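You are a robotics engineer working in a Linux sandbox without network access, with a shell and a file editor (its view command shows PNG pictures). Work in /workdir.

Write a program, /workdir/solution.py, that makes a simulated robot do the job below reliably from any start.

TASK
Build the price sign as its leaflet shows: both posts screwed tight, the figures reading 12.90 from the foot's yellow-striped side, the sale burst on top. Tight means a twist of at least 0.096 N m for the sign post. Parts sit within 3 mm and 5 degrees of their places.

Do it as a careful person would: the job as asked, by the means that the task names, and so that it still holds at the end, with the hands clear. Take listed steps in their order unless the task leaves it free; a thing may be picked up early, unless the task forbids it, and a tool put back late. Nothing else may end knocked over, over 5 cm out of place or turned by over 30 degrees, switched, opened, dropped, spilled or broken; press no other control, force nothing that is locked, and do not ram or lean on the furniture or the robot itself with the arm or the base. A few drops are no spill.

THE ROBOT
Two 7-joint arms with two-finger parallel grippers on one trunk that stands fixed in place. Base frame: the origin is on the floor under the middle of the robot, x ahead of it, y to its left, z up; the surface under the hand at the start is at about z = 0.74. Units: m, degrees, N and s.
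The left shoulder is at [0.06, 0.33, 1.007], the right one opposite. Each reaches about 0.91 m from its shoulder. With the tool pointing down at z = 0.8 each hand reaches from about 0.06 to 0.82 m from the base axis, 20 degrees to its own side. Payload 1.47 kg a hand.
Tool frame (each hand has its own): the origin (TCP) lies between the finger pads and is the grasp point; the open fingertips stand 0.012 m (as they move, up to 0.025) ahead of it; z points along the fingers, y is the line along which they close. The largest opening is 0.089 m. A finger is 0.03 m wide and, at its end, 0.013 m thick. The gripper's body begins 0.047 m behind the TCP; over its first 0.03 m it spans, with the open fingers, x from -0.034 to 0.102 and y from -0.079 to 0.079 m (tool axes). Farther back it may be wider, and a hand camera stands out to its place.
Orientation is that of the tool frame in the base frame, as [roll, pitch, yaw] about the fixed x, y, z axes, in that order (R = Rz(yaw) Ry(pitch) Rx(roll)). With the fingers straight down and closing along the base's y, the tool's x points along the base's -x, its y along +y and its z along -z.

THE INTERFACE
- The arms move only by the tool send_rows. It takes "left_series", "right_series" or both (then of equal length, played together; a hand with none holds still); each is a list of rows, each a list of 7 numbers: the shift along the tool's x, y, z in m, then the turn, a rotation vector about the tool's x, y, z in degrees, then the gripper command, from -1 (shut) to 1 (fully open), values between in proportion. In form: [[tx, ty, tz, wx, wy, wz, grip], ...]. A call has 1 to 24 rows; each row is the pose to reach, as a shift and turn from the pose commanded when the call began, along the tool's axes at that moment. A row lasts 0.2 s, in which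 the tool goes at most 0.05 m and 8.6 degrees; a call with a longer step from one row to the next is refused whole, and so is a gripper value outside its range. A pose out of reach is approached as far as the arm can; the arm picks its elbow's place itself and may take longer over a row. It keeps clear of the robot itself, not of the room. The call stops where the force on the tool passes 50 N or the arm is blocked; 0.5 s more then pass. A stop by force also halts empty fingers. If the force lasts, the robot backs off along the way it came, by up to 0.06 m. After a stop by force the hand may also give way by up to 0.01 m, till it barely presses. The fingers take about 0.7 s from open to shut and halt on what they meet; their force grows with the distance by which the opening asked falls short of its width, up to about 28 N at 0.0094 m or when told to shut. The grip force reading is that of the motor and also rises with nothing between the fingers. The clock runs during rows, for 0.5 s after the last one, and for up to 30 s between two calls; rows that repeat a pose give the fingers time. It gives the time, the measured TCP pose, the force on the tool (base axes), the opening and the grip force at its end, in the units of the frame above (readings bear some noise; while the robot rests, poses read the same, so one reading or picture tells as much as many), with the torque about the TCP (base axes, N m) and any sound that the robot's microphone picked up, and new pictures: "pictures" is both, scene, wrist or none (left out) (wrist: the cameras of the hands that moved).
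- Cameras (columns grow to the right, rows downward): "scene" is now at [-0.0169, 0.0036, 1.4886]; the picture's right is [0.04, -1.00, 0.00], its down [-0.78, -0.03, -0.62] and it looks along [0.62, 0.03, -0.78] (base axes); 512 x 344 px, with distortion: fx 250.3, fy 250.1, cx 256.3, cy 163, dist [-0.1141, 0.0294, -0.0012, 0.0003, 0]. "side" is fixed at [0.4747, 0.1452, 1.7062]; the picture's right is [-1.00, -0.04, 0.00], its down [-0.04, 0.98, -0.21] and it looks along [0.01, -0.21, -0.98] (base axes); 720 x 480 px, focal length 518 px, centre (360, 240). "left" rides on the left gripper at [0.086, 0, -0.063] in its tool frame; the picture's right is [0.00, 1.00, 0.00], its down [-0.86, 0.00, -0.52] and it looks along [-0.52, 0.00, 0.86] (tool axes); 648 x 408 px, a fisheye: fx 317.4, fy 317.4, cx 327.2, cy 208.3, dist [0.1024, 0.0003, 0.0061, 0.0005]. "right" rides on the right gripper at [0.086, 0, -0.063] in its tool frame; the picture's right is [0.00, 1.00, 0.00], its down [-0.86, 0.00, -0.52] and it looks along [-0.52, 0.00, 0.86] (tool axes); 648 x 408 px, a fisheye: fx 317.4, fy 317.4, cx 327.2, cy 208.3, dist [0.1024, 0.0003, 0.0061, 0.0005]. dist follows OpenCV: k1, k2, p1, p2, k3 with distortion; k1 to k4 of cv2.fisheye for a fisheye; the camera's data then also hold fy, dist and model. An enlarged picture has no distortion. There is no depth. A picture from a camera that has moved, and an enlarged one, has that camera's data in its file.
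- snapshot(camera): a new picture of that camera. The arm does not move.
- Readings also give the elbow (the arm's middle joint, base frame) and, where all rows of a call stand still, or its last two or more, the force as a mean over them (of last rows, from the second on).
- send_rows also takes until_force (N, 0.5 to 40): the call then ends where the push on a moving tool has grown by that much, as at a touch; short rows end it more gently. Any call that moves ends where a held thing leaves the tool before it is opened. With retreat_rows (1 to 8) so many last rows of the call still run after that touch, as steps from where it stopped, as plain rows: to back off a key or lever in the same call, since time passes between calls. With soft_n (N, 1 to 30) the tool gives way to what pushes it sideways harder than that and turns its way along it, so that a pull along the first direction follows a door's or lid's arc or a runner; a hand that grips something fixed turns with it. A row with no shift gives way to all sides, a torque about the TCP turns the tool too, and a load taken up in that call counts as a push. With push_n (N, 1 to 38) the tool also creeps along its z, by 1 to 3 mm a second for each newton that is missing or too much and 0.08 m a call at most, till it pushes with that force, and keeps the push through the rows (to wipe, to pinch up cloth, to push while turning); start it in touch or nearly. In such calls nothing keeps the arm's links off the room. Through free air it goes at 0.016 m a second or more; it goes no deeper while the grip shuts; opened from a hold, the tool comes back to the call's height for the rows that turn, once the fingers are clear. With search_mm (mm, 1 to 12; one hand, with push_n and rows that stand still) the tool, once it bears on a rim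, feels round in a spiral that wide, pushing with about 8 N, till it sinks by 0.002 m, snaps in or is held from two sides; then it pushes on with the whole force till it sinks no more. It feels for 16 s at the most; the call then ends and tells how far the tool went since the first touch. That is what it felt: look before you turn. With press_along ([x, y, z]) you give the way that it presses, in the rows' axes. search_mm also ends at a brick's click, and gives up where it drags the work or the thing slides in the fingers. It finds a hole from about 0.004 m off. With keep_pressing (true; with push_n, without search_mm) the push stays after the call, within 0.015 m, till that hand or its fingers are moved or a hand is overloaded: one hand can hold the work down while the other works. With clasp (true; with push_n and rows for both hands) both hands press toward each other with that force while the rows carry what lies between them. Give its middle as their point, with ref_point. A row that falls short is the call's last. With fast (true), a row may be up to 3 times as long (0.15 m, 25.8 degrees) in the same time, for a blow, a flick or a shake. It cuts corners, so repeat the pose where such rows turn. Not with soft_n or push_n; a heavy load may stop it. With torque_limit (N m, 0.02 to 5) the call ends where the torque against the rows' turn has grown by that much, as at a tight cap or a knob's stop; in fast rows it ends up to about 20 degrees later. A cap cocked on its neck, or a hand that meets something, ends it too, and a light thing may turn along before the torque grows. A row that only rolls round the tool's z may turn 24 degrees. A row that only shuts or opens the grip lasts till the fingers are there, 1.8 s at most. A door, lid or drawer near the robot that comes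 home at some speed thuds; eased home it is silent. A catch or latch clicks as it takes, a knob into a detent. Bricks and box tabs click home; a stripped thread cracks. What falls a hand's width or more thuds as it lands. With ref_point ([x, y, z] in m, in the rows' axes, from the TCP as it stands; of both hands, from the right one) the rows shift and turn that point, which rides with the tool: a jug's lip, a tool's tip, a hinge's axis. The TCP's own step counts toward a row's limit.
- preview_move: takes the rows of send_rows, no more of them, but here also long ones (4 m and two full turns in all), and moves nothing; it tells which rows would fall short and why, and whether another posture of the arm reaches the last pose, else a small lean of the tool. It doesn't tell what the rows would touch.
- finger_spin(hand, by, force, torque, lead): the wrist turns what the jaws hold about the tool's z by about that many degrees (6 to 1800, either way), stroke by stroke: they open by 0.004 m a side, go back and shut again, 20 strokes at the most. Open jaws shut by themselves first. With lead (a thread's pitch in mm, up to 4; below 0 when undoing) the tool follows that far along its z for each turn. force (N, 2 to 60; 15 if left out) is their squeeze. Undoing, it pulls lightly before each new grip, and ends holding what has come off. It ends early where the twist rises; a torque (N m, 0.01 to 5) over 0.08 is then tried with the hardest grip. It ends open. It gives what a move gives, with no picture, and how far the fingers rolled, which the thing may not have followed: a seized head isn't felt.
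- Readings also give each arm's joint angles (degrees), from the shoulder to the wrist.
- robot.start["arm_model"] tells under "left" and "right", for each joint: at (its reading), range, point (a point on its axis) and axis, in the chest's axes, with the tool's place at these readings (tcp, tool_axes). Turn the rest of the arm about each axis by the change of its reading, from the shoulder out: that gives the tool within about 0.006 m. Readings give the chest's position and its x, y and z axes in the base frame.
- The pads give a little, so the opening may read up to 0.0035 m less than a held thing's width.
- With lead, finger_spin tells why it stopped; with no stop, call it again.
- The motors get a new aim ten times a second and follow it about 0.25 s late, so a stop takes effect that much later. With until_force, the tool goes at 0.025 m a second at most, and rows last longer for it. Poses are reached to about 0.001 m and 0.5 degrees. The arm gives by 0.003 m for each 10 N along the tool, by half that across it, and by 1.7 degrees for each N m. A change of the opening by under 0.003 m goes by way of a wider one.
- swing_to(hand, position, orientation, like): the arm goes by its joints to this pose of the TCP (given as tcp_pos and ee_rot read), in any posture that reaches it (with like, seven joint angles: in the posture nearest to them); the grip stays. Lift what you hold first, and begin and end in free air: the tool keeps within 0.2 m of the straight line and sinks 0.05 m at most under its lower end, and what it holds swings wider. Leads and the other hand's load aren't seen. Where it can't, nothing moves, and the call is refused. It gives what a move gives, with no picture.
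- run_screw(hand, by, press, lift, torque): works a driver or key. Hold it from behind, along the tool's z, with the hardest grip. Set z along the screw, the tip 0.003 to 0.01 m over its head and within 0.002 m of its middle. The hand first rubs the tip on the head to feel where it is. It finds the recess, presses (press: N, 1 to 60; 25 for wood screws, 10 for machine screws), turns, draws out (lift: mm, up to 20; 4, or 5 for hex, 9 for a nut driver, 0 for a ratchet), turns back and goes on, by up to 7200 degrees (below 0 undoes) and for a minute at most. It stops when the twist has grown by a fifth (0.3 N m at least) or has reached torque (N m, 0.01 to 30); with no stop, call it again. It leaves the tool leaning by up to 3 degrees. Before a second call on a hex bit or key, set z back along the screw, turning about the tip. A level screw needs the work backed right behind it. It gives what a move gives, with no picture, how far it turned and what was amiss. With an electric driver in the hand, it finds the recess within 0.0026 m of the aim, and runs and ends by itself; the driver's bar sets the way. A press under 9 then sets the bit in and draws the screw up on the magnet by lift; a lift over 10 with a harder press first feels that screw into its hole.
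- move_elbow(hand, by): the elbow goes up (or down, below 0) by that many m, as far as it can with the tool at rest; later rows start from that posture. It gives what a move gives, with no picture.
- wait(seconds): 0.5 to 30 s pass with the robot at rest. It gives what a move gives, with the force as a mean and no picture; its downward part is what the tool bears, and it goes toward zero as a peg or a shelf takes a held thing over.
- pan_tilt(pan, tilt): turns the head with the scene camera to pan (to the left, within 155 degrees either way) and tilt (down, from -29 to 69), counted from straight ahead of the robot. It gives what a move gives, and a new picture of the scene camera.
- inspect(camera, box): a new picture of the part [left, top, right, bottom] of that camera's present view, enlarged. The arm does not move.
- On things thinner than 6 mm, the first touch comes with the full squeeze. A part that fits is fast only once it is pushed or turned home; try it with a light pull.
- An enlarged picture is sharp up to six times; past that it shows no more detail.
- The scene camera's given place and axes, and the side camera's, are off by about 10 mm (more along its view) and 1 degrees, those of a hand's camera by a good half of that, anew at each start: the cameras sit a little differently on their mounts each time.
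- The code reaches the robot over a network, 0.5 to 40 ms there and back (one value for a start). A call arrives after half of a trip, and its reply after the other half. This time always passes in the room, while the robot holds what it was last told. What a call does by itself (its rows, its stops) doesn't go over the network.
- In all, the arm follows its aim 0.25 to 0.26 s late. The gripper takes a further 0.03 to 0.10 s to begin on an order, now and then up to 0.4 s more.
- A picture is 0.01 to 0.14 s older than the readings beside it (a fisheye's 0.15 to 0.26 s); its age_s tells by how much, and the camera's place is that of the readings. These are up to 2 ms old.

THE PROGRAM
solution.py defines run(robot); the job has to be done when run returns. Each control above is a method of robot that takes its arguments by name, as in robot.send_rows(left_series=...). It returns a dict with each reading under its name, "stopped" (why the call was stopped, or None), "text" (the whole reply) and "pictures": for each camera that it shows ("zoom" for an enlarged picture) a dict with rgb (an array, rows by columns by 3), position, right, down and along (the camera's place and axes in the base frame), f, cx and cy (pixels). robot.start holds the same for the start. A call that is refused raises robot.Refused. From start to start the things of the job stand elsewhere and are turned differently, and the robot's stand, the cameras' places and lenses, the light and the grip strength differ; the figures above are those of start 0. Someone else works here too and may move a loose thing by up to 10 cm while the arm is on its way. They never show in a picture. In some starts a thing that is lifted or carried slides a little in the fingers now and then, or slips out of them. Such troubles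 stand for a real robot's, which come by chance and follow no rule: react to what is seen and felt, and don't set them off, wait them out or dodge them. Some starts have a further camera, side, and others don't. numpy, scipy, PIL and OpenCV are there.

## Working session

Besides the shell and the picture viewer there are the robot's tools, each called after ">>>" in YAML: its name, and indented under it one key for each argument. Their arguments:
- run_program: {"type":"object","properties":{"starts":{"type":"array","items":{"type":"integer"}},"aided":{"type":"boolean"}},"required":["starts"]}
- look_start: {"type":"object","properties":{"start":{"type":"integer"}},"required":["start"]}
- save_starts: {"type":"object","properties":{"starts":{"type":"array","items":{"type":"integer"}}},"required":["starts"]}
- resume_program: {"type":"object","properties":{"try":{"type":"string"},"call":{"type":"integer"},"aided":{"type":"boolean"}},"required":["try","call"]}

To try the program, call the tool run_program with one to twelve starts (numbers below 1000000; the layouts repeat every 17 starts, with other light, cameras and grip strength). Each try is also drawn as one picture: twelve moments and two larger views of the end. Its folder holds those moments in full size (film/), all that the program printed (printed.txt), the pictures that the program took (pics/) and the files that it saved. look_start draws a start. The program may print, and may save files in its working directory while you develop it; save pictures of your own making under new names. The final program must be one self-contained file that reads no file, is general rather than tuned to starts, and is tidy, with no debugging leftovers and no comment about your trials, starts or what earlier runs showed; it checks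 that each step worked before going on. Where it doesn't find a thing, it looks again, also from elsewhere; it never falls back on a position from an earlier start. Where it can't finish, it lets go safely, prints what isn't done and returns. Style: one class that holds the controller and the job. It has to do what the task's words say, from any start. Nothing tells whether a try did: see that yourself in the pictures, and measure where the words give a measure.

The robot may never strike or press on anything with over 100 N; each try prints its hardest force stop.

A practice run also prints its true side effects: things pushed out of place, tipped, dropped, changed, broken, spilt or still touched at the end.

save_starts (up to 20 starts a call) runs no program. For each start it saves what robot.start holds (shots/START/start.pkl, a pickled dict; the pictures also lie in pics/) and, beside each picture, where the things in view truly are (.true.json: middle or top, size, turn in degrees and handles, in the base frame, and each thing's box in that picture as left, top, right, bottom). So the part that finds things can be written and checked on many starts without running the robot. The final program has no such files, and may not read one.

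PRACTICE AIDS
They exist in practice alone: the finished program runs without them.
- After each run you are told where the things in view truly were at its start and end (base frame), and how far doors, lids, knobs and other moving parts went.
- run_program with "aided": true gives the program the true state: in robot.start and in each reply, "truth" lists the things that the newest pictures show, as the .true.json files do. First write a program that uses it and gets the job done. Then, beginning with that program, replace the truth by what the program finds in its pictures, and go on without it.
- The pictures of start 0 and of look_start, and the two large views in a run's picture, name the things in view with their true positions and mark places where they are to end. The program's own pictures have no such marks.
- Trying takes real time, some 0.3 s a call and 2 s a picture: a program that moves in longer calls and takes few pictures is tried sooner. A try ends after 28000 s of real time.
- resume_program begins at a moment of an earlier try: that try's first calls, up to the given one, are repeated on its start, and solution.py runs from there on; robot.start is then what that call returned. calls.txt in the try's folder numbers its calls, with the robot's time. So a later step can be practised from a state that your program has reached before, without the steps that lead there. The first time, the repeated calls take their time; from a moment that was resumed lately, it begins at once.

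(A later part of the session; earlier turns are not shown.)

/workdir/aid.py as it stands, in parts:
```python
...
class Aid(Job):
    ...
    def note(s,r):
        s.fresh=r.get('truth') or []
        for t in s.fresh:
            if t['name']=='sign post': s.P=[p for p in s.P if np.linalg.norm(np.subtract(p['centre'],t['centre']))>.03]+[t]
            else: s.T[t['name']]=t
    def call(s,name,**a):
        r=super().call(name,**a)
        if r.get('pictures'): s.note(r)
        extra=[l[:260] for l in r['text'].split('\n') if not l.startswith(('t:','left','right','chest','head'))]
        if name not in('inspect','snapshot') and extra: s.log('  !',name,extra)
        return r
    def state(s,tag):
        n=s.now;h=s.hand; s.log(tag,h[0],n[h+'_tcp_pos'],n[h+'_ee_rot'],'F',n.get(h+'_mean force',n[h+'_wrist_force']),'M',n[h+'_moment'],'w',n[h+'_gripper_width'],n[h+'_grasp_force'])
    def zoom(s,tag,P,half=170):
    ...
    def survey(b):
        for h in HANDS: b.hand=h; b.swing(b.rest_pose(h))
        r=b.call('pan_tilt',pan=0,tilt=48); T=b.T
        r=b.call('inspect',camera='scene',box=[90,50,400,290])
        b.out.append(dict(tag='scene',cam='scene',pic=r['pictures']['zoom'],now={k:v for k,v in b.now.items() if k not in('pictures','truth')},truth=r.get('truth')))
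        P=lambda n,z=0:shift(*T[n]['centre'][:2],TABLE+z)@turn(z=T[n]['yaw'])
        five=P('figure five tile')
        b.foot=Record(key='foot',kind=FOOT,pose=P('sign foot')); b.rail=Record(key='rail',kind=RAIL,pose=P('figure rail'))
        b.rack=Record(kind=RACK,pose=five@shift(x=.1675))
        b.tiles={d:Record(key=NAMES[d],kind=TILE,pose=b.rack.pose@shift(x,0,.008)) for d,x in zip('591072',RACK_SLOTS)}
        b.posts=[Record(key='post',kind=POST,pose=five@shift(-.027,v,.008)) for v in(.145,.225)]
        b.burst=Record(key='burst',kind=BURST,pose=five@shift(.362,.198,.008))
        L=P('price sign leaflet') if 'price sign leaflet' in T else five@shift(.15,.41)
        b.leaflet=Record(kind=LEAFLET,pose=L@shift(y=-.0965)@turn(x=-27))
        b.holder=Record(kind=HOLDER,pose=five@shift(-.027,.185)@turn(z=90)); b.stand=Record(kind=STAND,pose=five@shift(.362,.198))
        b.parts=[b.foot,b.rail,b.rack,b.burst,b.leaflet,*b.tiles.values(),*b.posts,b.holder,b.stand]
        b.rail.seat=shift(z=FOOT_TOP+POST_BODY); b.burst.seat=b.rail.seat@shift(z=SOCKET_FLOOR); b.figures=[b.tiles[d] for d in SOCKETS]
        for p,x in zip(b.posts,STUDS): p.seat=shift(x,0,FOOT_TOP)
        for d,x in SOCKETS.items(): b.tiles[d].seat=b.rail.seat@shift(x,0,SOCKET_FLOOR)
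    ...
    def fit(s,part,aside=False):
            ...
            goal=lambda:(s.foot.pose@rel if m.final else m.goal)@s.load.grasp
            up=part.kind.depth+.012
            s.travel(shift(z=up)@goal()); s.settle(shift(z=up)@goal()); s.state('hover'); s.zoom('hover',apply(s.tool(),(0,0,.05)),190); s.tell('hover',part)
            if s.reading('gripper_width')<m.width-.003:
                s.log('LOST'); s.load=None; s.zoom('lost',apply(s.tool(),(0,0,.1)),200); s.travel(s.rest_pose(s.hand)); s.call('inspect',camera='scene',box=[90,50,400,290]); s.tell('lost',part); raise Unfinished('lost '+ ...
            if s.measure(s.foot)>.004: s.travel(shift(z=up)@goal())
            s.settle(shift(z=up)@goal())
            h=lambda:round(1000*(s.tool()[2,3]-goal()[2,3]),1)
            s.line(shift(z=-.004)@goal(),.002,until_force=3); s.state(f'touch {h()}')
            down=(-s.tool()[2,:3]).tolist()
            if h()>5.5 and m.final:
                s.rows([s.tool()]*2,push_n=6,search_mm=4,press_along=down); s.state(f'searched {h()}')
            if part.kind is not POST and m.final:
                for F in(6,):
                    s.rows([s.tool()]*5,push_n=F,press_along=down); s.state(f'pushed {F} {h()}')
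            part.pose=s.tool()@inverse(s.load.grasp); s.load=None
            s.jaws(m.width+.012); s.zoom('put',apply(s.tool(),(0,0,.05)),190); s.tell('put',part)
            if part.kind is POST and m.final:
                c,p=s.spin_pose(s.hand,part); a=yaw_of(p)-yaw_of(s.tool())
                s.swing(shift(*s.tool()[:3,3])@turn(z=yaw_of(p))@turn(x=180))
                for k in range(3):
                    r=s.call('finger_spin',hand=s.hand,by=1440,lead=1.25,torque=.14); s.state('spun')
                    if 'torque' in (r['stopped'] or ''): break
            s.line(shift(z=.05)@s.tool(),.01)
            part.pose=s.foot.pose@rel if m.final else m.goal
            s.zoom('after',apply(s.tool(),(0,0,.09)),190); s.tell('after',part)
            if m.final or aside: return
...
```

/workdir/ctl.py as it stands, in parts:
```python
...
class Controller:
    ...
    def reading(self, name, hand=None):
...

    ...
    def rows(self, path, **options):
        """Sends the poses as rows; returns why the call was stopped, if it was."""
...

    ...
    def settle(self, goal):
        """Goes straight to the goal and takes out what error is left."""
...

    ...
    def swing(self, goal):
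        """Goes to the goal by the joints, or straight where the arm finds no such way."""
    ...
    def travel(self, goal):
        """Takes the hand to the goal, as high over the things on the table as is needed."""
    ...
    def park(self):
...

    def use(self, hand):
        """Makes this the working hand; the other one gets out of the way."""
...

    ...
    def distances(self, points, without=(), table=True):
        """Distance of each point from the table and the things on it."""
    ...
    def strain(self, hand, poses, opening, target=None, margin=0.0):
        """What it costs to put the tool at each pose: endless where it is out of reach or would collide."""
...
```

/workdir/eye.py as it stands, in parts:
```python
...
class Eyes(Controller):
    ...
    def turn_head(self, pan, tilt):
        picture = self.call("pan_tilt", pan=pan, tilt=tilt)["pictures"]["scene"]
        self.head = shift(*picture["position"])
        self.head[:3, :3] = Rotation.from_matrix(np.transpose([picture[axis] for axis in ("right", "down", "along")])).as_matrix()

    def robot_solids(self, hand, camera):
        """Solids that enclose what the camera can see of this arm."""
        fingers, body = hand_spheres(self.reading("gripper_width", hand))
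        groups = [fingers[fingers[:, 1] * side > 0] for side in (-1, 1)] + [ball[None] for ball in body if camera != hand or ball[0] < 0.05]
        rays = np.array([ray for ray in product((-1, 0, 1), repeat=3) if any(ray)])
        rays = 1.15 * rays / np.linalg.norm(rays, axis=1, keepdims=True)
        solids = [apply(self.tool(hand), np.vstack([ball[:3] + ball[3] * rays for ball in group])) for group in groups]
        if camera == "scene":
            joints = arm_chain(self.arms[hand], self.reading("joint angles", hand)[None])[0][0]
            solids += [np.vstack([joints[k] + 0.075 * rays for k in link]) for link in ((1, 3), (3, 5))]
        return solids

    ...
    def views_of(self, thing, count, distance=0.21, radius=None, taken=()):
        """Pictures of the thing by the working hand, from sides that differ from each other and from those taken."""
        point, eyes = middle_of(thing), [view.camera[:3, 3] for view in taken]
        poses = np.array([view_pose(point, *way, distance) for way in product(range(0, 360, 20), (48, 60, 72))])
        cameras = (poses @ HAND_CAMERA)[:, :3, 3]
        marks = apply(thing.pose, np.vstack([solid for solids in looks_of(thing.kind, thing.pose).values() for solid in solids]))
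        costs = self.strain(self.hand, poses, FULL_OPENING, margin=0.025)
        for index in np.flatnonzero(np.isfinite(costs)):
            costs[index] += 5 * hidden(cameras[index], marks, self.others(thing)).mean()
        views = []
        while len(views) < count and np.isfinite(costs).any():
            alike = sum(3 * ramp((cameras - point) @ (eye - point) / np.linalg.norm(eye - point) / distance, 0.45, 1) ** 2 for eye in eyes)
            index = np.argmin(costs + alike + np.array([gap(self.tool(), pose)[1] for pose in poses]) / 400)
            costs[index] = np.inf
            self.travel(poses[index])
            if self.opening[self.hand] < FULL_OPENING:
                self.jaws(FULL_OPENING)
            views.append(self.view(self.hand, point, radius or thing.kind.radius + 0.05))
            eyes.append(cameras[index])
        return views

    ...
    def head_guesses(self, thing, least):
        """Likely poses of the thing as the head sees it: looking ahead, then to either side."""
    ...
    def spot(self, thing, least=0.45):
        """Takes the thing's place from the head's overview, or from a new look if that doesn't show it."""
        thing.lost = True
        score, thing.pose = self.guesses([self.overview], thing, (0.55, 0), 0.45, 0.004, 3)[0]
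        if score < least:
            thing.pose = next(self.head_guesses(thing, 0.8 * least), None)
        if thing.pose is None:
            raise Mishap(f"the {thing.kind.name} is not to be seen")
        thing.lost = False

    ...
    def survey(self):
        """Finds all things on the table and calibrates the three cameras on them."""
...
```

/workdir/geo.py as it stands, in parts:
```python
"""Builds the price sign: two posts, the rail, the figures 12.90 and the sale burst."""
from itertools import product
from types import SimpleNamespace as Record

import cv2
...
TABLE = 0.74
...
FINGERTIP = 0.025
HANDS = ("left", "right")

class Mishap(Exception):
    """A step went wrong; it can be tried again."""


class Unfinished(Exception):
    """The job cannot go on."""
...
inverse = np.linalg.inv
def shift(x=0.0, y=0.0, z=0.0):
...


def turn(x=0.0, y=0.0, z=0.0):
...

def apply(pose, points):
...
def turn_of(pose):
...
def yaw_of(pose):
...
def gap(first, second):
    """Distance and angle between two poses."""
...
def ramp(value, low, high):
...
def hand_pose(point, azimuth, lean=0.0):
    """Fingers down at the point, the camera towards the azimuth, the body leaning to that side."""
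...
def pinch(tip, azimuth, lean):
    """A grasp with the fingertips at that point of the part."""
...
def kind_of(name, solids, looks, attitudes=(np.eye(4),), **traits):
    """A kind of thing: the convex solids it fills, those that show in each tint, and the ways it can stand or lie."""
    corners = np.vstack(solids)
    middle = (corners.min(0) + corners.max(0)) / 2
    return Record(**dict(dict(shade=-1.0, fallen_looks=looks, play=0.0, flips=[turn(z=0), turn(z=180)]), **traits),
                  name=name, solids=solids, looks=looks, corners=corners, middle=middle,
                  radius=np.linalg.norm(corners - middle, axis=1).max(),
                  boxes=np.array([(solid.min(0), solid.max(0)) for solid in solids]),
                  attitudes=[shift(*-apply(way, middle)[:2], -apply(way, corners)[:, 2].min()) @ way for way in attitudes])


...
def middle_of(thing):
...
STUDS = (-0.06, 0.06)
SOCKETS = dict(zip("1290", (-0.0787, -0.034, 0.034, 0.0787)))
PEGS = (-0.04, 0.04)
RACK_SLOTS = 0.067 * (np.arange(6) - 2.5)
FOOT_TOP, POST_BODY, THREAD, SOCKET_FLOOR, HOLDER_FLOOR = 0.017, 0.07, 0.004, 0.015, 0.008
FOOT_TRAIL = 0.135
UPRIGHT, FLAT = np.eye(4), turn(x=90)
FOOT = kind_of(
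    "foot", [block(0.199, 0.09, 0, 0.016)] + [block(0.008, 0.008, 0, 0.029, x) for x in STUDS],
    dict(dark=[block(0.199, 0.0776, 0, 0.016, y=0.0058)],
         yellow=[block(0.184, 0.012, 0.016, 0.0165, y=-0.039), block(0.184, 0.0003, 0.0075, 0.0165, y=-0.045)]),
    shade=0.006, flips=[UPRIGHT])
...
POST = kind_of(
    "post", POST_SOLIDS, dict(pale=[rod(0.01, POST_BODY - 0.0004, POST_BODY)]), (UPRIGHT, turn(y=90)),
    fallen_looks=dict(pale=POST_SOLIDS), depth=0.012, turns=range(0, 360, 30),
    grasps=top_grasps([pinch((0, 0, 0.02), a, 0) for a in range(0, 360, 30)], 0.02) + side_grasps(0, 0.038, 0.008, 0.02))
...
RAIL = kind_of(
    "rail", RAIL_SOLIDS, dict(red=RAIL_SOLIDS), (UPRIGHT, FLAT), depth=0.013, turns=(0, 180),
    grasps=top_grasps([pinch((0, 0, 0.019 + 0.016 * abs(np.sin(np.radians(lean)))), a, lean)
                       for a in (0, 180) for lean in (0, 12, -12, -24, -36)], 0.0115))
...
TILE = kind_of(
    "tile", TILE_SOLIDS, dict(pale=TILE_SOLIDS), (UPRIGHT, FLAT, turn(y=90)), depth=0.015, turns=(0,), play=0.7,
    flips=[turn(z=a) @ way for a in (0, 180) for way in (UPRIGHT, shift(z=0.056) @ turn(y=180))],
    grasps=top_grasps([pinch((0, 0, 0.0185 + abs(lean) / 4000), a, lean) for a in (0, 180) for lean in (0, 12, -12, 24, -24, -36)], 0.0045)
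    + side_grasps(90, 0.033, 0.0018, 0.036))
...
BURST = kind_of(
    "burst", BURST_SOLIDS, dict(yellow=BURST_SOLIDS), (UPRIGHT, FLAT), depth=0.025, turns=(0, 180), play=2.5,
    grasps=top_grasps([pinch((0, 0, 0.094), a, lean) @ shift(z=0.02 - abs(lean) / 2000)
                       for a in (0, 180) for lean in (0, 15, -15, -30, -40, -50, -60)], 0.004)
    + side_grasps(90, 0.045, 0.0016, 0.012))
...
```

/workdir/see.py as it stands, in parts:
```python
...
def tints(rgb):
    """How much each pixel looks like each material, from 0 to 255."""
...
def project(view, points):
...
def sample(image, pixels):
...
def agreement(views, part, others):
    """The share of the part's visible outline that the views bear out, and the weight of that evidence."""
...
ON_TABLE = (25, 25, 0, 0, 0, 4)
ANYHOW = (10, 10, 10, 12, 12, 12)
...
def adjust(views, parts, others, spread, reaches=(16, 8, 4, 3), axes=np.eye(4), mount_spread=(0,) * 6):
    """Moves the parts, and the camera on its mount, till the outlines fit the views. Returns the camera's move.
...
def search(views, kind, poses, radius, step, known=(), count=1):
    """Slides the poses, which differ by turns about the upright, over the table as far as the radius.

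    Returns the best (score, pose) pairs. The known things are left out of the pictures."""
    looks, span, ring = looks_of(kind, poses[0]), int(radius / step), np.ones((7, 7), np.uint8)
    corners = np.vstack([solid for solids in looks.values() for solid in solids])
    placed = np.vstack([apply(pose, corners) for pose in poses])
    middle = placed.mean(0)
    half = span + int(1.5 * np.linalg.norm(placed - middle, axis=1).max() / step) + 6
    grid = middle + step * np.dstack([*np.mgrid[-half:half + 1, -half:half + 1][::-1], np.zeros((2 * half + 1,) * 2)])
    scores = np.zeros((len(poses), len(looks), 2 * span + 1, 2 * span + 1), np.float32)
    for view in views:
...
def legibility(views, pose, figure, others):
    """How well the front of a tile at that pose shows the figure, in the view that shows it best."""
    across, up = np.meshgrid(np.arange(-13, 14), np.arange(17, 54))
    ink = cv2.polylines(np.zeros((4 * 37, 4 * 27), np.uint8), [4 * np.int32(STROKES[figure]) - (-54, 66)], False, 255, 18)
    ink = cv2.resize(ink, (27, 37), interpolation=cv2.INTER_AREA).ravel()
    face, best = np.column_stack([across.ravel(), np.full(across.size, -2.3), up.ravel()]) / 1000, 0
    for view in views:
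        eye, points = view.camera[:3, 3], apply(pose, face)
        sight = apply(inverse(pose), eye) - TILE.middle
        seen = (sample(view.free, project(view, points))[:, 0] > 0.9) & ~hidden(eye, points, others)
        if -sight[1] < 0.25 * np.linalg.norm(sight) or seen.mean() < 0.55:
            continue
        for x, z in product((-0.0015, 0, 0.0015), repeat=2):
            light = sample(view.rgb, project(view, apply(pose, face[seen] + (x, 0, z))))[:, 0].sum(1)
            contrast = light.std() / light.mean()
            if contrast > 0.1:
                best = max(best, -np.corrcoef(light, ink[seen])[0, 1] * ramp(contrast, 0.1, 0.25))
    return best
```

```bash
cd /workdir; cat >> eye.py <<'E'

    def seat_of(self, part):
        return part.base.pose @ part.seat

    def berths(self, part):
        """The free places of the part's holder."""
        holder, places = {TILE.name: (self.rack, RACK_SLOTS), POST.name: (self.holder, PEGS),
                          BURST.name: (self.stand, [0])}.get(part.kind.name, (self.rack, []))
        spots = [holder.pose @ shift(x, 0, HOLDER_FLOOR) for x in places]
        return [spot for spot in spots if all(np.linalg.norm(middle_of(other) - apply(spot, other.kind.middle)) > 0.02
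                                              for other in self.others(part) if other.kind is part.kind)]

    def sockets(self, part):
        """All places that hold the part upright: in its holder, and in the sign as far as that is built."""
        like = [step for step in self.steps if step.kind is part.kind and (step is part or not step.placed)]
        seats = [self.seat_of(step) for step in like if step.base is self.foot or step.base.placed]
        return self.berths(part) + seats + [shift(z=THREAD) @ seat for seat in seats if part.kind is POST]

    def fit(self, views, thing, start, reaches):
        """The thing's outline fitted to the views from this start, and set into the place or on the level that it is at."""
        kind, others, trial = thing.kind, self.others(thing), Record(kind=thing.kind, pose=start)
        if not kind.grasps:
            adjust(views, [trial], others, ON_TABLE, reaches)
        else:
            standing_post = kind is POST and start[2, 2] > 0.7
            adjust(views, [trial], others, ANYHOW[:3] + (0,) * 3 if standing_post else ANYHOW, reaches)
            if kind is POST:
                trial.pose = unrolled(trial.pose)
            places = [place @ flip for place in self.sockets(thing) for flip in kind.flips if sits(kind, trial.pose, place @ flip)]
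            if places:
                trial.pose = min(places, key=lambda place: np.linalg.norm(place[:3, 3] - trial.pose[:3, 3]))
                adjust(views, [trial], others, (2, 2, 0, kind.play, 0, kind is RAIL), (8, 4, 3), trial.pose)
            elif (level := levelled(kind, trial.pose)) is not None:
                trial.pose = level
                adjust(views, [trial], others, (3, 3, 0, 0, 0, 0 if standing_post else 3), (4, 3))
        trial.share, trial.evidence = agreement(views, trial, others)
        return trial

    def accept(self, views, thing, trial):
        """Takes over the measured pose; a tile is turned the way that its figure shows."""
        thing.pose, thing.lost = trial.pose, False
        if thing.kind is TILE:
            scores = [legibility(views, trial.pose @ flip, thing.figure, self.others(thing)) for flip in TILE.flips]
            thing.pose = trial.pose @ TILE.flips[np.argmax(np.add(scores, (0.02, 0, 0, 0)))]
        if thing is self.foot:
            for part in self.steps:
                part.pose = self.seat_of(part) if part.placed else part.pose

    def examine(self, thing):
        """Measures the thing from close by; False if it isn't near where it was thought to be."""
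        views = self.views_of(thing, 2)
        if len(views) < 2:
            self.use(HANDS[self.hand == "left"])
            views = self.views_of(thing, 2)
        if not views:
            return False
        best = self.fit(views, thing, thing.pose, (24, 12, 6, 3))
        if best.share < 0.6 or thing.lost:
            views += self.views_of(thing, 1, 0.24, thing.kind.radius + 0.09, views)
            point = middle_of(thing)
            starts = [pose for _, pose in self.guesses(views, thing, point, 0.06, 0.002, 2, (0, 0.016) if thing.kind.grasps else (0,))[:6]]
            starts += [place for place in self.sockets(thing) if np.linalg.norm(place[:3, 3] - point) < 0.15]
            trials = [self.fit(views, thing, start, (36, 24, 16, 10, 6, 3)) for start in [thing.pose] + starts]
            best = max(trials, key=lambda trial: trial.evidence)
        if best.share < 0.42:
            return False
        self.accept(views, thing, best)
        return True

    def sweep_guesses(self, thing):
        """Likely poses of the thing in pictures that the hands take of the whole work area."""
        for v, u in product((0.22, 0.07), (0, -0.17, 0.17, 0.34)):
            spot = Record(kind=TILE, pose=self.rack.pose @ shift(u, v))
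            self.use(min(HANDS, key=lambda hand: np.linalg.norm(self.arms[hand].points[0] - spot.pose[:3, 3])))
            for view in self.views_of(spot, 2, 0.3, 0.2):
                for score, pose in self.guesses([view], thing, spot.pose[:3, 3], 0.16, 0.0025, 1)[:2]:
                    if score > 0.35:
                        yield pose

    def locate(self, thing):
        """Measures the thing; if it isn't where it was, looks for it with the head and then with the hands."""
        if not thing.lost and self.examine(thing):
            return
        thing.lost, thing.placed = True, False
        last = thing.pose
        self.park()
        for guesses in (self.head_guesses(thing, 0.35), [last], self.sweep_guesses(thing)):
            for thing.pose in guesses:
                if self.examine(thing):
                    return
        raise Unfinished(f"the {thing.kind.name} cannot be found")

    def confirm(self, thing):
        """Checks, in a picture from where the hand is, that the thing has stayed in its place, and refines that."""
        view = self.view(self.hand, middle_of(thing), thing.kind.radius + 0.04)
        trial, others = Record(kind=thing.kind, pose=thing.pose), self.others(thing)
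        adjust([view], [trial], others, (4, 4, 0, 0, 0, 2))
        if agreement([view], trial, others)[0] < 0.4:
            return False
        self.accept([view], thing, trial)
        return True

    def gauge(self, camera):
        """Measures how far the held part has slid and turned between the fingers; False if the picture doesn't show it."""
        load, tool = self.load, self.tool()
        held = Record(kind=load.part.kind, pose=tool @ inverse(load.grasp))
        views, trials = [self.view(camera, middle_of(held), held.kind.radius + 0.04)], []
        swivels = not (held.kind is POST and held.pose[2, 2] > 0.7)
        for slide, angle in product((0, 0.007, 0.014, 0.021), (0, -12, 12) if swivels else (0,)):
            trial = Record(kind=held.kind, pose=shift(z=-slide) @ tool @ turn(y=angle) @ inverse(load.grasp))
            axes = tool @ turn(y=np.degrees(np.arctan2(-tool[2, 0], -tool[2, 2])))
            adjust(views, [trial], self.others(), (1.5, 0, 6, 0, 6 * swivels, 0), axes=axes)
            trial.share, trial.evidence = agreement(views, trial, self.others())
            trials.append(trial)
        best = max(trials, key=lambda trial: trial.evidence + 2 * (trial is trials[0]))
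        if best.share > 0.5:
            load.grasp = inverse(best.pose) @ tool
        return best.share > 0.5
E
python3 - <<'E'
s=open('/workdir/geo.py').read()
s=s.replace("dict(shade=-1.0, fallen_looks=looks, play=0.0, flips=[turn(z=0), turn(z=180)])","dict(shade=-1.0, fallen_looks=looks, play=0.0, flips=[turn(z=0), turn(z=180)], grasps=[])")
s+='''

def sits(kind, pose, place):
    """Whether a part with this measured pose is in that place."""
    step = inverse(place) @ pose
    angle = np.degrees(np.arccos(min(1, step[2, 2]))) if kind is POST else np.linalg.norm(turn_of(step))
    return np.hypot(*step[:2, 3]) < 0.004 and abs(apply(step, kind.middle)[2] - kind.middle[2]) < 0.0025 and angle < 5


def unrolled(pose):
    """A fallen post's pose with its y axis level."""
    return pose if pose[2, 2] > 0.7 else pose @ turn(z=np.degrees(np.arctan2(pose[2, 1], pose[2, 0])))


def levelled(kind, pose):
    """The pose set level on the table, a holder's plate or the foot, if it nearly is so."""
    axis = pose[:3, np.argmax(np.abs(pose[2, :3]))]
    middle = apply(pose, kind.middle)
    level = shift(*middle) @ turn(*np.degrees(np.cross(axis * np.sign(axis[2]), (0, 0, 1)))) @ shift(*-middle) @ pose
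    for height in (0, HOLDER_FLOOR, 0.016):
        resting = shift(z=TABLE + height - apply(level, kind.corners)[:, 2].min()) @ level
        if np.linalg.norm(apply(resting, kind.corners) - apply(pose, kind.corners), axis=1).max() < 0.003:
            return resting
    return None
'''
open('/workdir/geo.py','w').write(s)
s=open('/workdir/see.py').read()
s=s.replace("face, best = np.column_stack([across.ravel(), np.full(across.size, -2.3), up.ravel()]) / 1000, 0","face, scores = np.column_stack([across.ravel(), np.full(across.size, -2.3), up.ravel()]) / 1000, []")
s=s.replace('''            if contrast > 0.1:
                best = max(best, -np.corrcoef(light, ink[seen])[0, 1] * ramp(contrast, 0.1, 0.25))
    return best
''','''            scores.append(-np.corrcoef(light, ink[seen])[0, 1] * ramp(contrast, 0.1, 0.25) if contrast > 0.1 else 0)
    return max(scores, default=0.4)
''').replace('''shows the figure, in the view that shows it best."""''','''shows the figure: up to 1, and middling if no view shows the front."""''')
open('/workdir/see.py','w').write(s)
s=open('/workdir/eye.py').read()
s=s.replace('''        while len(views) < count and np.isfinite(costs).any():
''','''        front = 1.5 * ramp((cameras - point) @ thing.pose[:3, 1] / distance, -0.5, -0.2) * (thing.kind is TILE)
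        while len(views) < count and np.isfinite(costs).any():
''').replace("np.argmin(costs + alike + np.array","np.argmin(costs + (alike if eyes else front) + np.array")
open('/workdir/eye.py','w').write(s)
E
cat > job.py <<'E'
from eye import *


class Job(Eyes):
    # Planning

    def bare(self, points):
        """Which points lie over the table's plain wood, or over a part that stood on it at the start."""
        wood = cv2.morphologyEx(self.overview.tints["wood"], cv2.MORPH_CLOSE, cv2.getStructuringElement(cv2.MORPH_ELLIPSE, (21, 21)))
        return sample(wood, project(self.overview, points * (1, 1, 0) + (0, 0, TABLE))) > 0.5

    def table_rests(self, part, attitude, count):
        """Poses in which the part has room on the bare table."""
        spots = np.array([shift(x, y, TABLE) for x, y in product(np.arange(0.3, 0.76, 0.02), np.arange(-0.36, 0.37, 0.02))])
        spots = spots[(self.distances(spots[:, :3, 3], [part], table=False) > 0.04) & self.bare(spots[:, :3, 3])[:, 0]]
        poses = (spots[:, None] @ np.array([turn(z=yaw_of(self.rack.pose) + a) @ attitude for a in range(0, 360, 30)])).reshape(-1, 4, 4)
        low, high = part.kind.corners.min(0), part.kind.corners.max(0)
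        marks = np.array(list(product(*(np.linspace(a, b, int((b - a) / 0.025) + 2) for a, b in zip(low, high)))))
        points = marks @ poses[:, :3, :3].transpose(0, 2, 1) + poses[:, None, :3, 3]
        room = self.distances(points, [part], table=False).min(1)
        outward = points - points.mean(1, keepdims=True)
        fringe = points + 0.02 * outward / np.linalg.norm(outward[..., :2] + 1e-9, axis=2, keepdims=True)
        poses = poses[(room > 0.028) & self.bare(fringe).all(1)]
        return list(poses[np.random.default_rng(0).permutation(len(poses))[:count]])

    def rests(self, part):
        """Places where the part can be put down in order to take it anew, and whether each is a socket."""
        kind = part.kind
        berths = [berth @ turn(z=a) for berth in self.berths(part) for a in (kind.turns if kind is POST else (0, 180))]
        loose = []
        if kind is RAIL or kind is POST:
            loose = self.table_rests(part, kind.attitudes[0], 150 if kind is RAIL else 40)
        elif kind is TILE and part.pose[2, 2] < 0.7:
            loose = [pose for flip in kind.flips[::2] for pose in self.table_rests(part, kind.attitudes[1] @ flip, 25)]
        return [(pose, True) for pose in berths] + [(pose, False) for pose in loose]

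    def grasp_costs(self, part, poses, grasps):
        """Cost, by pose of the part, hand and grasp, of holding it there and of lifting it clear."""
        tools = np.array(poses)[:, None] @ np.array([grasp.pose for grasp in grasps])
        costs = np.full((len(poses), len(HANDS), len(grasps)), np.inf)
        lost, part.lost = part.lost, True
        for (index, hand), (width, firm) in product(enumerate(HANDS), {(grasp.width, grasp.firm) for grasp in grasps}):
            chosen = np.array([(grasp.width, grasp.firm) == (width, firm) for grasp in grasps]) & (tools[..., 2, 2] < -0.1)
            for rise in (0, part.kind.depth + HOVER):
                if chosen.any():
                    cost = self.strain(hand, shift(z=rise) @ tools[chosen], width + 0.016, margin=0 if firm else -0.0015)
                    costs[:, index][chosen] = cost + (costs[:, index][chosen] if rise else 0)
                    chosen[chosen] = np.isfinite(cost)
        part.lost = lost
        return costs + 4 * (1 - np.abs(tools[:, None, :, 2, 2]))

    def plan(self, part, relay=True, aside=False):
        """The cheapest first move towards the part's seat: straight there, or to a rest on the way."""
        kind = part.kind
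        grasps = kind.grasps + ([Record(pose=self.load.grasp, width=self.load.width, firm=self.load.firm)] if self.load else [])
        takes = [part.pose]
        if kind is RAIL:
            takes += [part.pose @ shift(z=0.03) @ turn(x=a) @ shift(z=-0.028) for a in (-16, -8, 8, 16)]
        take = self.grasp_costs(part, takes, grasps)
        take[1:] += 3
        if self.load:
            take[:] = np.inf
            take[0, HANDS.index(self.hand), -1] = 0
        goals = [(self.seat_of(part) @ turn(z=a), True) for a in kind.turns]
        costs = self.grasp_costs(part, [pose for pose, _ in goals], grasps) + [0 if grasp.firm else np.inf for grasp in grasps]
        final = not aside and np.isfinite(take.min(0) + costs.min(0)).any()
        if not final and relay and (rests := self.rests(part)):
            holding, onward = self.grasp_costs(part, [pose for pose, _ in rests], grasps), costs.min(0)
            if self.load:
                onward[:, -1] = np.inf
            for _ in range(3):
                goals, costs = rests, holding + (holding + onward).min((1, 2), keepdims=True) + 5
                onward = np.minimum(onward, costs.min(0))
        total = costs + take.min(0)
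        goal, hand, grasp = np.unravel_index(total.argmin(), total.shape)
        return Record(cost=total.min(), hand=HANDS[hand], grasp=grasps[grasp], take=inverse(part.pose) @ takes[take[:, hand, grasp].argmin()],
                      goal=goals[goal][0], socket=goals[goal][1], final=final)

    def spin_pose(self, hand, post):
        """Where the hand has room to turn a quarter each way round the seated post, and at what cost."""
        poses = np.array([self.seat_of(post) @ pinch((0, 0, 0.024), a, 0) for a in range(0, 360, 10)])
        costs = self.strain(hand, poses, 0.03, post)
        windows = np.max([np.roll(costs, k) for k in range(-9, 10)], 0) + costs
        return windows.min(), poses[windows.argmin()]

    def hardship(self, foot_pose):
        """How hard the posts and the burst would be to fit with the foot standing there."""
        before = [(thing, thing.pose) for thing in self.things]
        self.foot.pose = foot_pose
        cost = sum(min(self.spin_pose(hand, post)[0] for hand in HANDS) for post in self.posts)
        for part in self.steps[:-1]:
            part.pose = self.seat_of(part)
        if np.isfinite(cost):
            cost += self.plan(self.burst, relay=False).cost
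        for thing, pose in before:
            thing.pose = pose
        return cost

    def stretch(self, foot_pose):
        """The larger of the studs' distances from the nearer shoulder."""
        return max(min(np.linalg.norm((apply(foot_pose, (x, 0, 0)) - arm.points[0])[:2]) for arm in self.arms.values()) for x in STUDS)

    def pulls(self):
        """Ways to draw the foot along by a stud; it trails behind the hand like a cart."""
        rim = np.array([(x, y, 0.005) for x in np.linspace(-0.1, 0.1, 11) for y in np.linspace(-0.045, 0.045, 5)])

        def room(pose, *without):
            return self.distances(apply(pose, rim), (self.foot, *without), table=False).min()

        least = min(0.012, room(self.foot.pose) - 0.001)
        for stud, heading in product(STUDS, range(0, 360, 15)):
            way, pose, blocked = turn(z=heading)[:3, 0], self.foot.pose, False
            grips = np.array([hand_pose((0, 0, 0), heading + side) for side in (-90, 90)])
            for length in np.arange(0.015, 0.14, 0.015):
                swerve = np.degrees(0.015 * (way @ pose[:3, 1]) / FOOT_TRAIL) * np.sign(stud)
                pose = shift(*way * 0.015) @ pose @ shift(x=stud) @ turn(z=swerve) @ shift(x=-stud)
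                if room(pose, self.rail) < least:
                    break
                blocked = blocked or room(pose) < least
                yield Record(stud=(stud, 0, FOOT_TOP + FINGERTIP + 0.002), way=way * length, grips=grips, pose=pose,
                             blocked=blocked, cost=10 * length + 1.5 * blocked + 200 * max(0, self.stretch(pose) - 0.68))

    def best_pull(self):
        found = []
        for pull in sorted(self.pulls(), key=lambda pull: pull.cost):
            grips = shift(*apply(self.foot.pose, pull.stud)) @ pull.grips
            costs = np.array([self.strain(hand, grips, 0.03) + self.strain(hand, shift(*pull.way) @ grips, 0.008, self.foot)
                              for hand in HANDS])
            if np.isfinite(costs).any():
                hand, side = np.unravel_index(costs.argmin(), costs.shape)
                pull.hand, pull.grip = HANDS[hand], pull.grips[side]
                pull.cost += min(20, self.hardship(pull.pose))
                found.append(pull)
                if len(found) == 24:
                    break
        return min(found, key=lambda pull: pull.cost, default=None)

    # Handling the parts

    def grip(self, thing, grasp_at, width):
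        """Comes down on the thing and shuts the fingers on it; grasp_at gives the tool's pose for the thing as it stands."""
        self.jaws(width + 0.016)
        self.travel(shift(z=0.055) @ grasp_at())
        if thing in (self.foot, self.rail) and not self.confirm(thing):
            raise Mishap(f"the {thing.kind.name} has been moved")
        goal = grasp_at()
        self.settle(shift(z=0.03) @ goal)
        if self.line(goal, 0.005, until_force=4):
            self.rise(0.001)
        else:
            self.settle(goal)
        if gap(self.tool(), goal)[0] > 0.005 or abs(self.jaws(0) - width) > 0.003:
            raise Mishap(f"the fingers missed the {thing.kind.name}")

    def take(self, part, move):
        self.grip(part, lambda: part.pose @ move.take @ move.grasp.pose, move.grasp.width)
        self.load = Record(part=part, grasp=move.grasp.pose, width=move.grasp.width, firm=move.grasp.firm)
        self.rise(part.kind.depth + HOVER)
        if not move.grasp.firm:
            self.gauge(self.hand)

    def show_to_head(self):
        """Turns the held part's face to the head camera, which measures how it lies in the fingers."""
        self.turn_head(0, 48)
        load, held = self.load, self.tool() @ inverse(self.load.grasp)
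        sight = (self.head[:3, 3] - held[:3, 3]) * (1, 1, 0)
        ways = list(product((0, 0.08, 0.16), range(0, 360, 20)))
        poses = np.array([shift(*held[:3, 3] + back * sight + (0, 0, 0.03)) @ turn(z=a) for back, a in ways])
        costs = self.strain(self.hand, poses @ load.grasp, load.width, margin=0.01)
        costs += 4 * np.abs(poses[:, :3, 0] @ sight / np.linalg.norm(sight)) ** 2 + [5 * back + gap(held, pose)[1] / 200 for (back, _), pose in zip(ways, poses)]
        for index in np.argsort(costs)[:9:4]:
            if np.isfinite(costs[index]):
                self.travel(poses[index] @ load.grasp)
                if self.gauge("scene"):
                    return

    def lower(self, part, move, place):
        """Lets the held part down into the place; returns whether it is safely there."""
        goal = place @ self.load.grasp
        depth = part.kind.depth if move.socket else 0
        home = THREAD if part.kind is POST and move.final else 0

        def height():
            return self.tool()[2, 3] - goal[2, 3] - home

        above = shift(z=depth + 0.003) @ goal
        if not self.line(above, 0.005, until_force=3):
            self.settle(above)
            self.line(shift(z=-0.006) @ goal, 0.002, until_force=3)
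        touched = height()
        if not move.socket or abs(touched) < 0.002:
            return True
        stopped = self.rows([self.tool()] * 2, push_n=6, search_mm=4, press_along=(-self.tool()[2, :3]).tolist())
        if part.kind is RAIL:
            return abs(height()) < 0.002
        return "sank" in (stopped or "") and (touched - height() > depth - home - 0.003 or -0.002 < height() < (depth - home) / 2)

    def put(self, part, move):
        """Carries the held part to the move's goal and lets go of it there."""
        edge_on = self.load.firm and part.kind in (TILE, BURST)
        turned = inverse(self.seat_of(part)) @ move.goal

        def place():
            return self.seat_of(part) @ turned if move.final else move.goal

        for attempt in range(4):
            self.travel(shift(z=part.kind.depth + HOVER) @ place() @ self.load.grasp)
            if move.final and not self.confirm_base(part):
                raise Mishap(f"the {part.base.kind.name} has been moved")
            if not edge_on:
                self.gauge(self.hand)
            self.settle(shift(z=part.kind.depth + HOVER) @ place() @ self.load.grasp)
            if self.lower(part, move, place()):
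                break
            self.rise(part.kind.depth + HOVER)
            if edge_on:
                self.show_to_head()
        else:
            raise Mishap(f"the {part.kind.name} does not go in")
        part.pose, width, self.load = place(), self.load.width, None
        self.jaws(width + 0.012)
        if part.kind is POST and move.final:
            self.screw(part)
        self.rise(0.06)

    def confirm_base(self, part):
        """Measures the foot again, and the rail if the part goes on that."""
        return self.confirm(self.foot) and (part.base is self.foot or self.confirm(self.rail))

    def screw(self, post):
        """Turns the post, which stands between the open fingers, till it is tight."""
        pose = self.spin_pose(self.hand, post)[1]
        self.swing(shift(*self.tool()[:3, 3] - pose[:3, 3]) @ pose)
        for _ in range(2):
            stopped = self.call("finger_spin", hand=self.hand, by=1440, lead=1.25, torque=0.14)["stopped"]
            post.tight = "torque" in (stopped or "")
            if post.tight:
                break

    def judge(self, part):
        """Notes whether the part, as last measured, is in its place in the sign."""
        flips = [UPRIGHT] if part.kind is TILE else part.kind.flips
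        part.placed = any(sits(part.kind, part.pose, self.seat_of(part) @ flip) for flip in flips)
        if part.kind is POST:
            part.placed = part.placed and part.tight

    def advance(self, part, aside=False):
        """Moves the part into its seat, or one step towards it."""
        if not self.load:
            if not part.lost:
                self.use(self.plan(part, aside=aside).hand)
            self.locate(part)
            self.judge(part)
            if part.placed:
                return
        move = self.plan(part, aside=aside)
        if np.isinf(move.cost):
            raise Unfinished(f"the {part.kind.name} cannot be brought to its place")
        self.use(move.hand)
        if not self.load:
            self.take(part, move)
        self.put(part, move)
        if move.final:
            self.locate(part)
            self.judge(part)

    def draw_foot_near(self):
        """Draws the foot a step towards the robot if the arms could not work on it; returns whether it may stay."""
        if self.hardship(self.foot.pose) < 6 and self.stretch(self.foot.pose) < 0.7:
            return True
        pull = self.best_pull()
        if pull is None:
            return True
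        if pull.blocked:
            self.things.append(Record(kind=FOOT, pose=pull.pose, lost=False))
            try:
                self.advance(self.rail, aside=True)
            finally:
                self.things.pop()
            return False
        self.use(pull.hand)
        self.grip(self.foot, lambda: shift(*apply(self.foot.pose, pull.stud)) @ pull.grip, 0.008)
        self.line(shift(*pull.way) @ self.tool(), 0.006)
        self.jaws(0.03)
        self.rise(0.05)
        self.foot.pose = pull.pose
        self.locate(self.foot)
        return False

    def recover(self):
        """After a mishap: frees the fingers, and measures the foot again."""
        if not self.load:
            self.jaws(self.reading("gripper_width") + 0.014)
            self.rise(0.05)
            self.locate(self.foot)

    def lay_out(self):
        """Gives each part its seat, and lists the parts in the leaflet's order."""
        figures = [self.tiles[figure] for figure in SOCKETS]
        for post, x in zip(self.posts, STUDS):
            post.base, post.seat, post.tight = self.foot, shift(x, 0, FOOT_TOP), False
        self.rail.base, self.rail.seat = self.foot, shift(z=FOOT_TOP + POST_BODY)
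        for part, x in zip(figures + [self.burst], [*SOCKETS.values(), 0]):
            part.base, part.seat = self.rail, shift(x, 0, SOCKET_FLOOR)
        self.steps = self.posts + [self.rail] + figures + [self.burst]

    def build(self):
        self.hand = HANDS[0]
        self.survey()
        self.lay_out()
        settled = False
        for _ in range(40):
            try:
                if not settled:
                    settled = self.draw_foot_near()
                    continue
                part = next((part for part in self.steps if not part.placed), None)
                if part is None:
                    break
                self.advance(part)
            except Mishap as mishap:
                self.log("MISHAP", mishap)
                self.recover()
        self.park()
E
sed -i 's/^FOOT_TRAIL = 0.135/FOOT_TRAIL = 0.135\nHOVER = 0.03/' geo.py
python3 - <<'E'
s=open('/workdir/geo.py').read()
s=s.replace("from types import SimpleNamespace as Record\n","")
s=s.replace('''class Mishap(Exception):''','''class Record:
    """A few named values."""

    def __init__(self, **values):
        self.__dict__.update(values)


class Mishap(Exception):''')
open('/workdir/geo.py','w').write(s)
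E
cat > devjob.py <<'E'
"""Development wrapper: logs, compares with the truth when there is one, and keeps the vision inputs."""
import os
os.environ['OMP_NUM_THREADS']='1'
from job import *
import job,pickle,time,traceback,copy
cv2.setNumThreads(1)
np.set_printoptions(precision=1,suppress=True,linewidth=200)
NAMES={'5':'five','9':'nine','1':'one','0':'zero','7':'seven','2':'two'}
KEY={'foot':'sign foot','rail':'figure rail','post':'sign post','burst':'sale burst'}
def nm(t): return t.kind.name+getattr(t,'figure','')
def pz(p): return f"{(p[:3,3]*1000).round(1)} yaw {yaw_of(p):.1f} z{p[2,:3].round(2).tolist()}"
def mixin(Base):
  class Dev(Base):
    def __init__(s,robot):
        s.f=open('log.txt','w'); s.fresh=[]; s.ncall=0; s.nsnap=0; s.lastviews=[]; super().__init__(robot)
    def log(s,*a): print(f"{s.now['t']:.0f} c{s.ncall} [{time.process_time():.0f}]",*a,file=s.f,flush=True)
    def call(s,name,**a):
        rb=s.robot
        class P:
            Refused=rb.Refused
            def __getattr__(p,n):
                def f(**k):
                    s.ncall+=1
                    try: r=getattr(rb,n)(**k)
                    except rb.Refused as e: s.log('  ! REFUSED',n,str(e)[:200]); raise
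                    if r.get('pictures'): s.fresh=r.get('truth') or []
                    extra=[l[:150] for l in r['text'].split('\n') if not l.startswith(('t:','left','right','chest','head')) and 'as much as was asked' not in l]
                    if n not in('inspect','snapshot','pan_tilt') and extra: s.log('  !',n,extra)
                    return r
                return f
        s.robot=P()
        try: return super().call(name,**a)
        finally: s.robot=rb
    def vs(s,t,pose=None):
        pose=t.pose if pose is None else pose
        k=f'figure {NAMES[t.figure]} tile' if t.kind is TILE and hasattr(t,'figure') else KEY.get(t.kind.name)
        c=[x for x in s.fresh if x['name']==k]
        if not c: return ''
        m=apply(pose,t.kind.middle); x=min(c,key=lambda x:np.linalg.norm(x['centre']-m)); d=(m-x['centre'])*1000
        if abs(pose[2,2])>.9: d=d@turn(z=yaw_of(pose))[:3,:3]
        sym=360 if t.kind in(TILE,FOOT) else 180
        dy=0 if t.kind is POST else (yaw_of(pose)-x['yaw']+sym/2)%sym-sym/2
        return f"| err {d} {dy:.1f} tilt {x['tilt']} z{x['foot_top_z']}"+(' <<<<<' if np.linalg.norm(d)>2.5 else '')
    def snap(s,tag,views,thing):
        s.nsnap+=1; os.makedirs('snap',exist_ok=True)
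        vv=[Record(jpg=cv2.imencode('.png',v.rgb)[1],free=cv2.imencode('.png',v.free)[1],camera=v.camera,f=v.f,centre=v.centre) for v in views]
        st={k:v for k,v in s.__dict__.items() if k not in('robot','f','overview','now','lastviews')}
        st['now']={k:v for k,v in s.now.items() if k!='pictures'}
        pickle.dump(dict(tag=tag,views=vv,thing=thing,state=st),open(f'snap/{s.nsnap:03d}_{tag}_{nm(thing).replace(" ","")}.pkl','wb')); return s.nsnap
    def view(s,*a):
        v=super().view(*a); s.lastviews.append(v); return v
    def traced(s,tag,thing,f):
        s.lastviews=[]; before=(thing.pose,thing.lost,s.load and s.load.grasp); r=f(); after=(thing.pose,thing.lost,s.load and s.load.grasp)
        thing.pose,thing.lost=before[:2]
        if s.load: s.load.grasp=before[2]
        n=s.snap(tag,s.lastviews,thing)
        thing.pose,thing.lost=after[:2]
        if s.load: s.load.grasp=after[2]
        return r,n
    def spot(s,t,*a):
        super().spot(t,*a); s.log('spot',nm(t),pz(t.pose),s.vs(t))
    def calibrate(s,h):
        v,n=s.traced('cal',s.foot,lambda:super(Dev,s).calibrate(h)); m=s.mounts[h]
        s.log('cal',n,h,len(v),m[:3,3]*1000,turn_of(m).round(2).tolist(),[round(agreement(v,t,s.others())[0],2) for t in(s.foot,s.rail,s.rack)],s.vs(s.foot),s.vs(s.rail)); return v
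    def read_rack(s,v):
        r=super().read_rack(v); s.log('rack',{f:(round(apply(inverse(s.rack.pose),p[:3,3])[0]/.067+2.5),round(legibility(v,p,f,s.others()),2)) for f,p in r.items()},'head',s.mounts['scene'][:3,3]*1000,turn_of(s.mounts['scene'])); return r
    def examine(s,t):
        r,n=s.traced('exam',t,lambda:super(Dev,s).examine(t))
        s.log('exam',n,nm(t),s.hand[0],r,len(s.lastviews),'share %.2f'%agreement(s.lastviews,t,s.others(t))[0] if s.lastviews else '',pz(t.pose),s.vs(t)); return r
    def confirm(s,t):
        p=t.pose; r,n=s.traced('conf',t,lambda:super(Dev,s).confirm(t))
        s.log('conf',n,nm(t),r,'share %.2f'%agreement(s.lastviews,t,s.others(t))[0],'moved %.1f %.1f'%(gap(p,t.pose)[0]*1000,gap(p,t.pose)[1]),s.vs(t)); return r
    def gauge(s,c):
        t=s.load.part; g=s.load.grasp; r,n=s.traced('gauge',t,lambda:super(Dev,s).gauge(c)); d=g@inverse(s.load.grasp); p=s.tool()@inverse(s.load.grasp)
        s.log('gauge',n,nm(t),c,r,'share %.2f'%agreement(s.lastviews,Record(kind=t.kind,pose=p),s.others())[0],d[:3,3]*1000,turn_of(d),s.vs(t,p)); return r
    def take(s,t,m):
        s.log('TAKE',nm(t),m.hand,'cost %.1f'%m.cost,'final' if m.final else 'rest '+pz(m.goal),'firm' if m.grasp.firm else 'side','lean %.0f'%np.degrees(np.arccos(min(1,-m.grasp.pose[2,2])))); super().take(t,m)
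    def jaws(s,o):
        w=super().jaws(o)
        if o==0: s.log('  shut',w,s.reading('wrist_force'))
        return w
    def line(s,g,*a,**k):
        r=super().line(g,*a,**k)
        if r and 'until_force' in k: s.log('  touch %.1f above aim'%(1000*(s.tool()[2,3]-g[2,3])))
        return r
    def lower(s,t,m,p):
        g=p@s.load.grasp; r=super().lower(t,m,p); s.log('  lower',nm(t),r,'off',(s.tool()-g)[:3,3]@p[:3,:3]*1000); return r
    def judge(s,t):
        super().judge(t)
        if t.placed: s.log('PLACED',nm(t))
    def best_pull(s):
        p=super().best_pull(); s.log('PULL',s.hardship(s.foot.pose),s.stretch(s.foot.pose),p and (p.hand,p.way*1000,p.blocked,round(p.cost,1))); return p
    def go(s,f):
        try: f()
        except Exception as e: s.log('EXC',traceback.format_exc()); print('EXC',repr(e))
        s.log('END',[nm(p) for p in s.steps if not p.placed])
  return Dev
Dev=mixin(Job)
E
cat > solution.py <<'E'
import sys; sys.path.insert(0,'/workdir')
from devjob import *
def run(robot):
    d=Dev(robot); d.go(d.build)
E
python3 -c "
import devjob"
```

```text
(no output)
```

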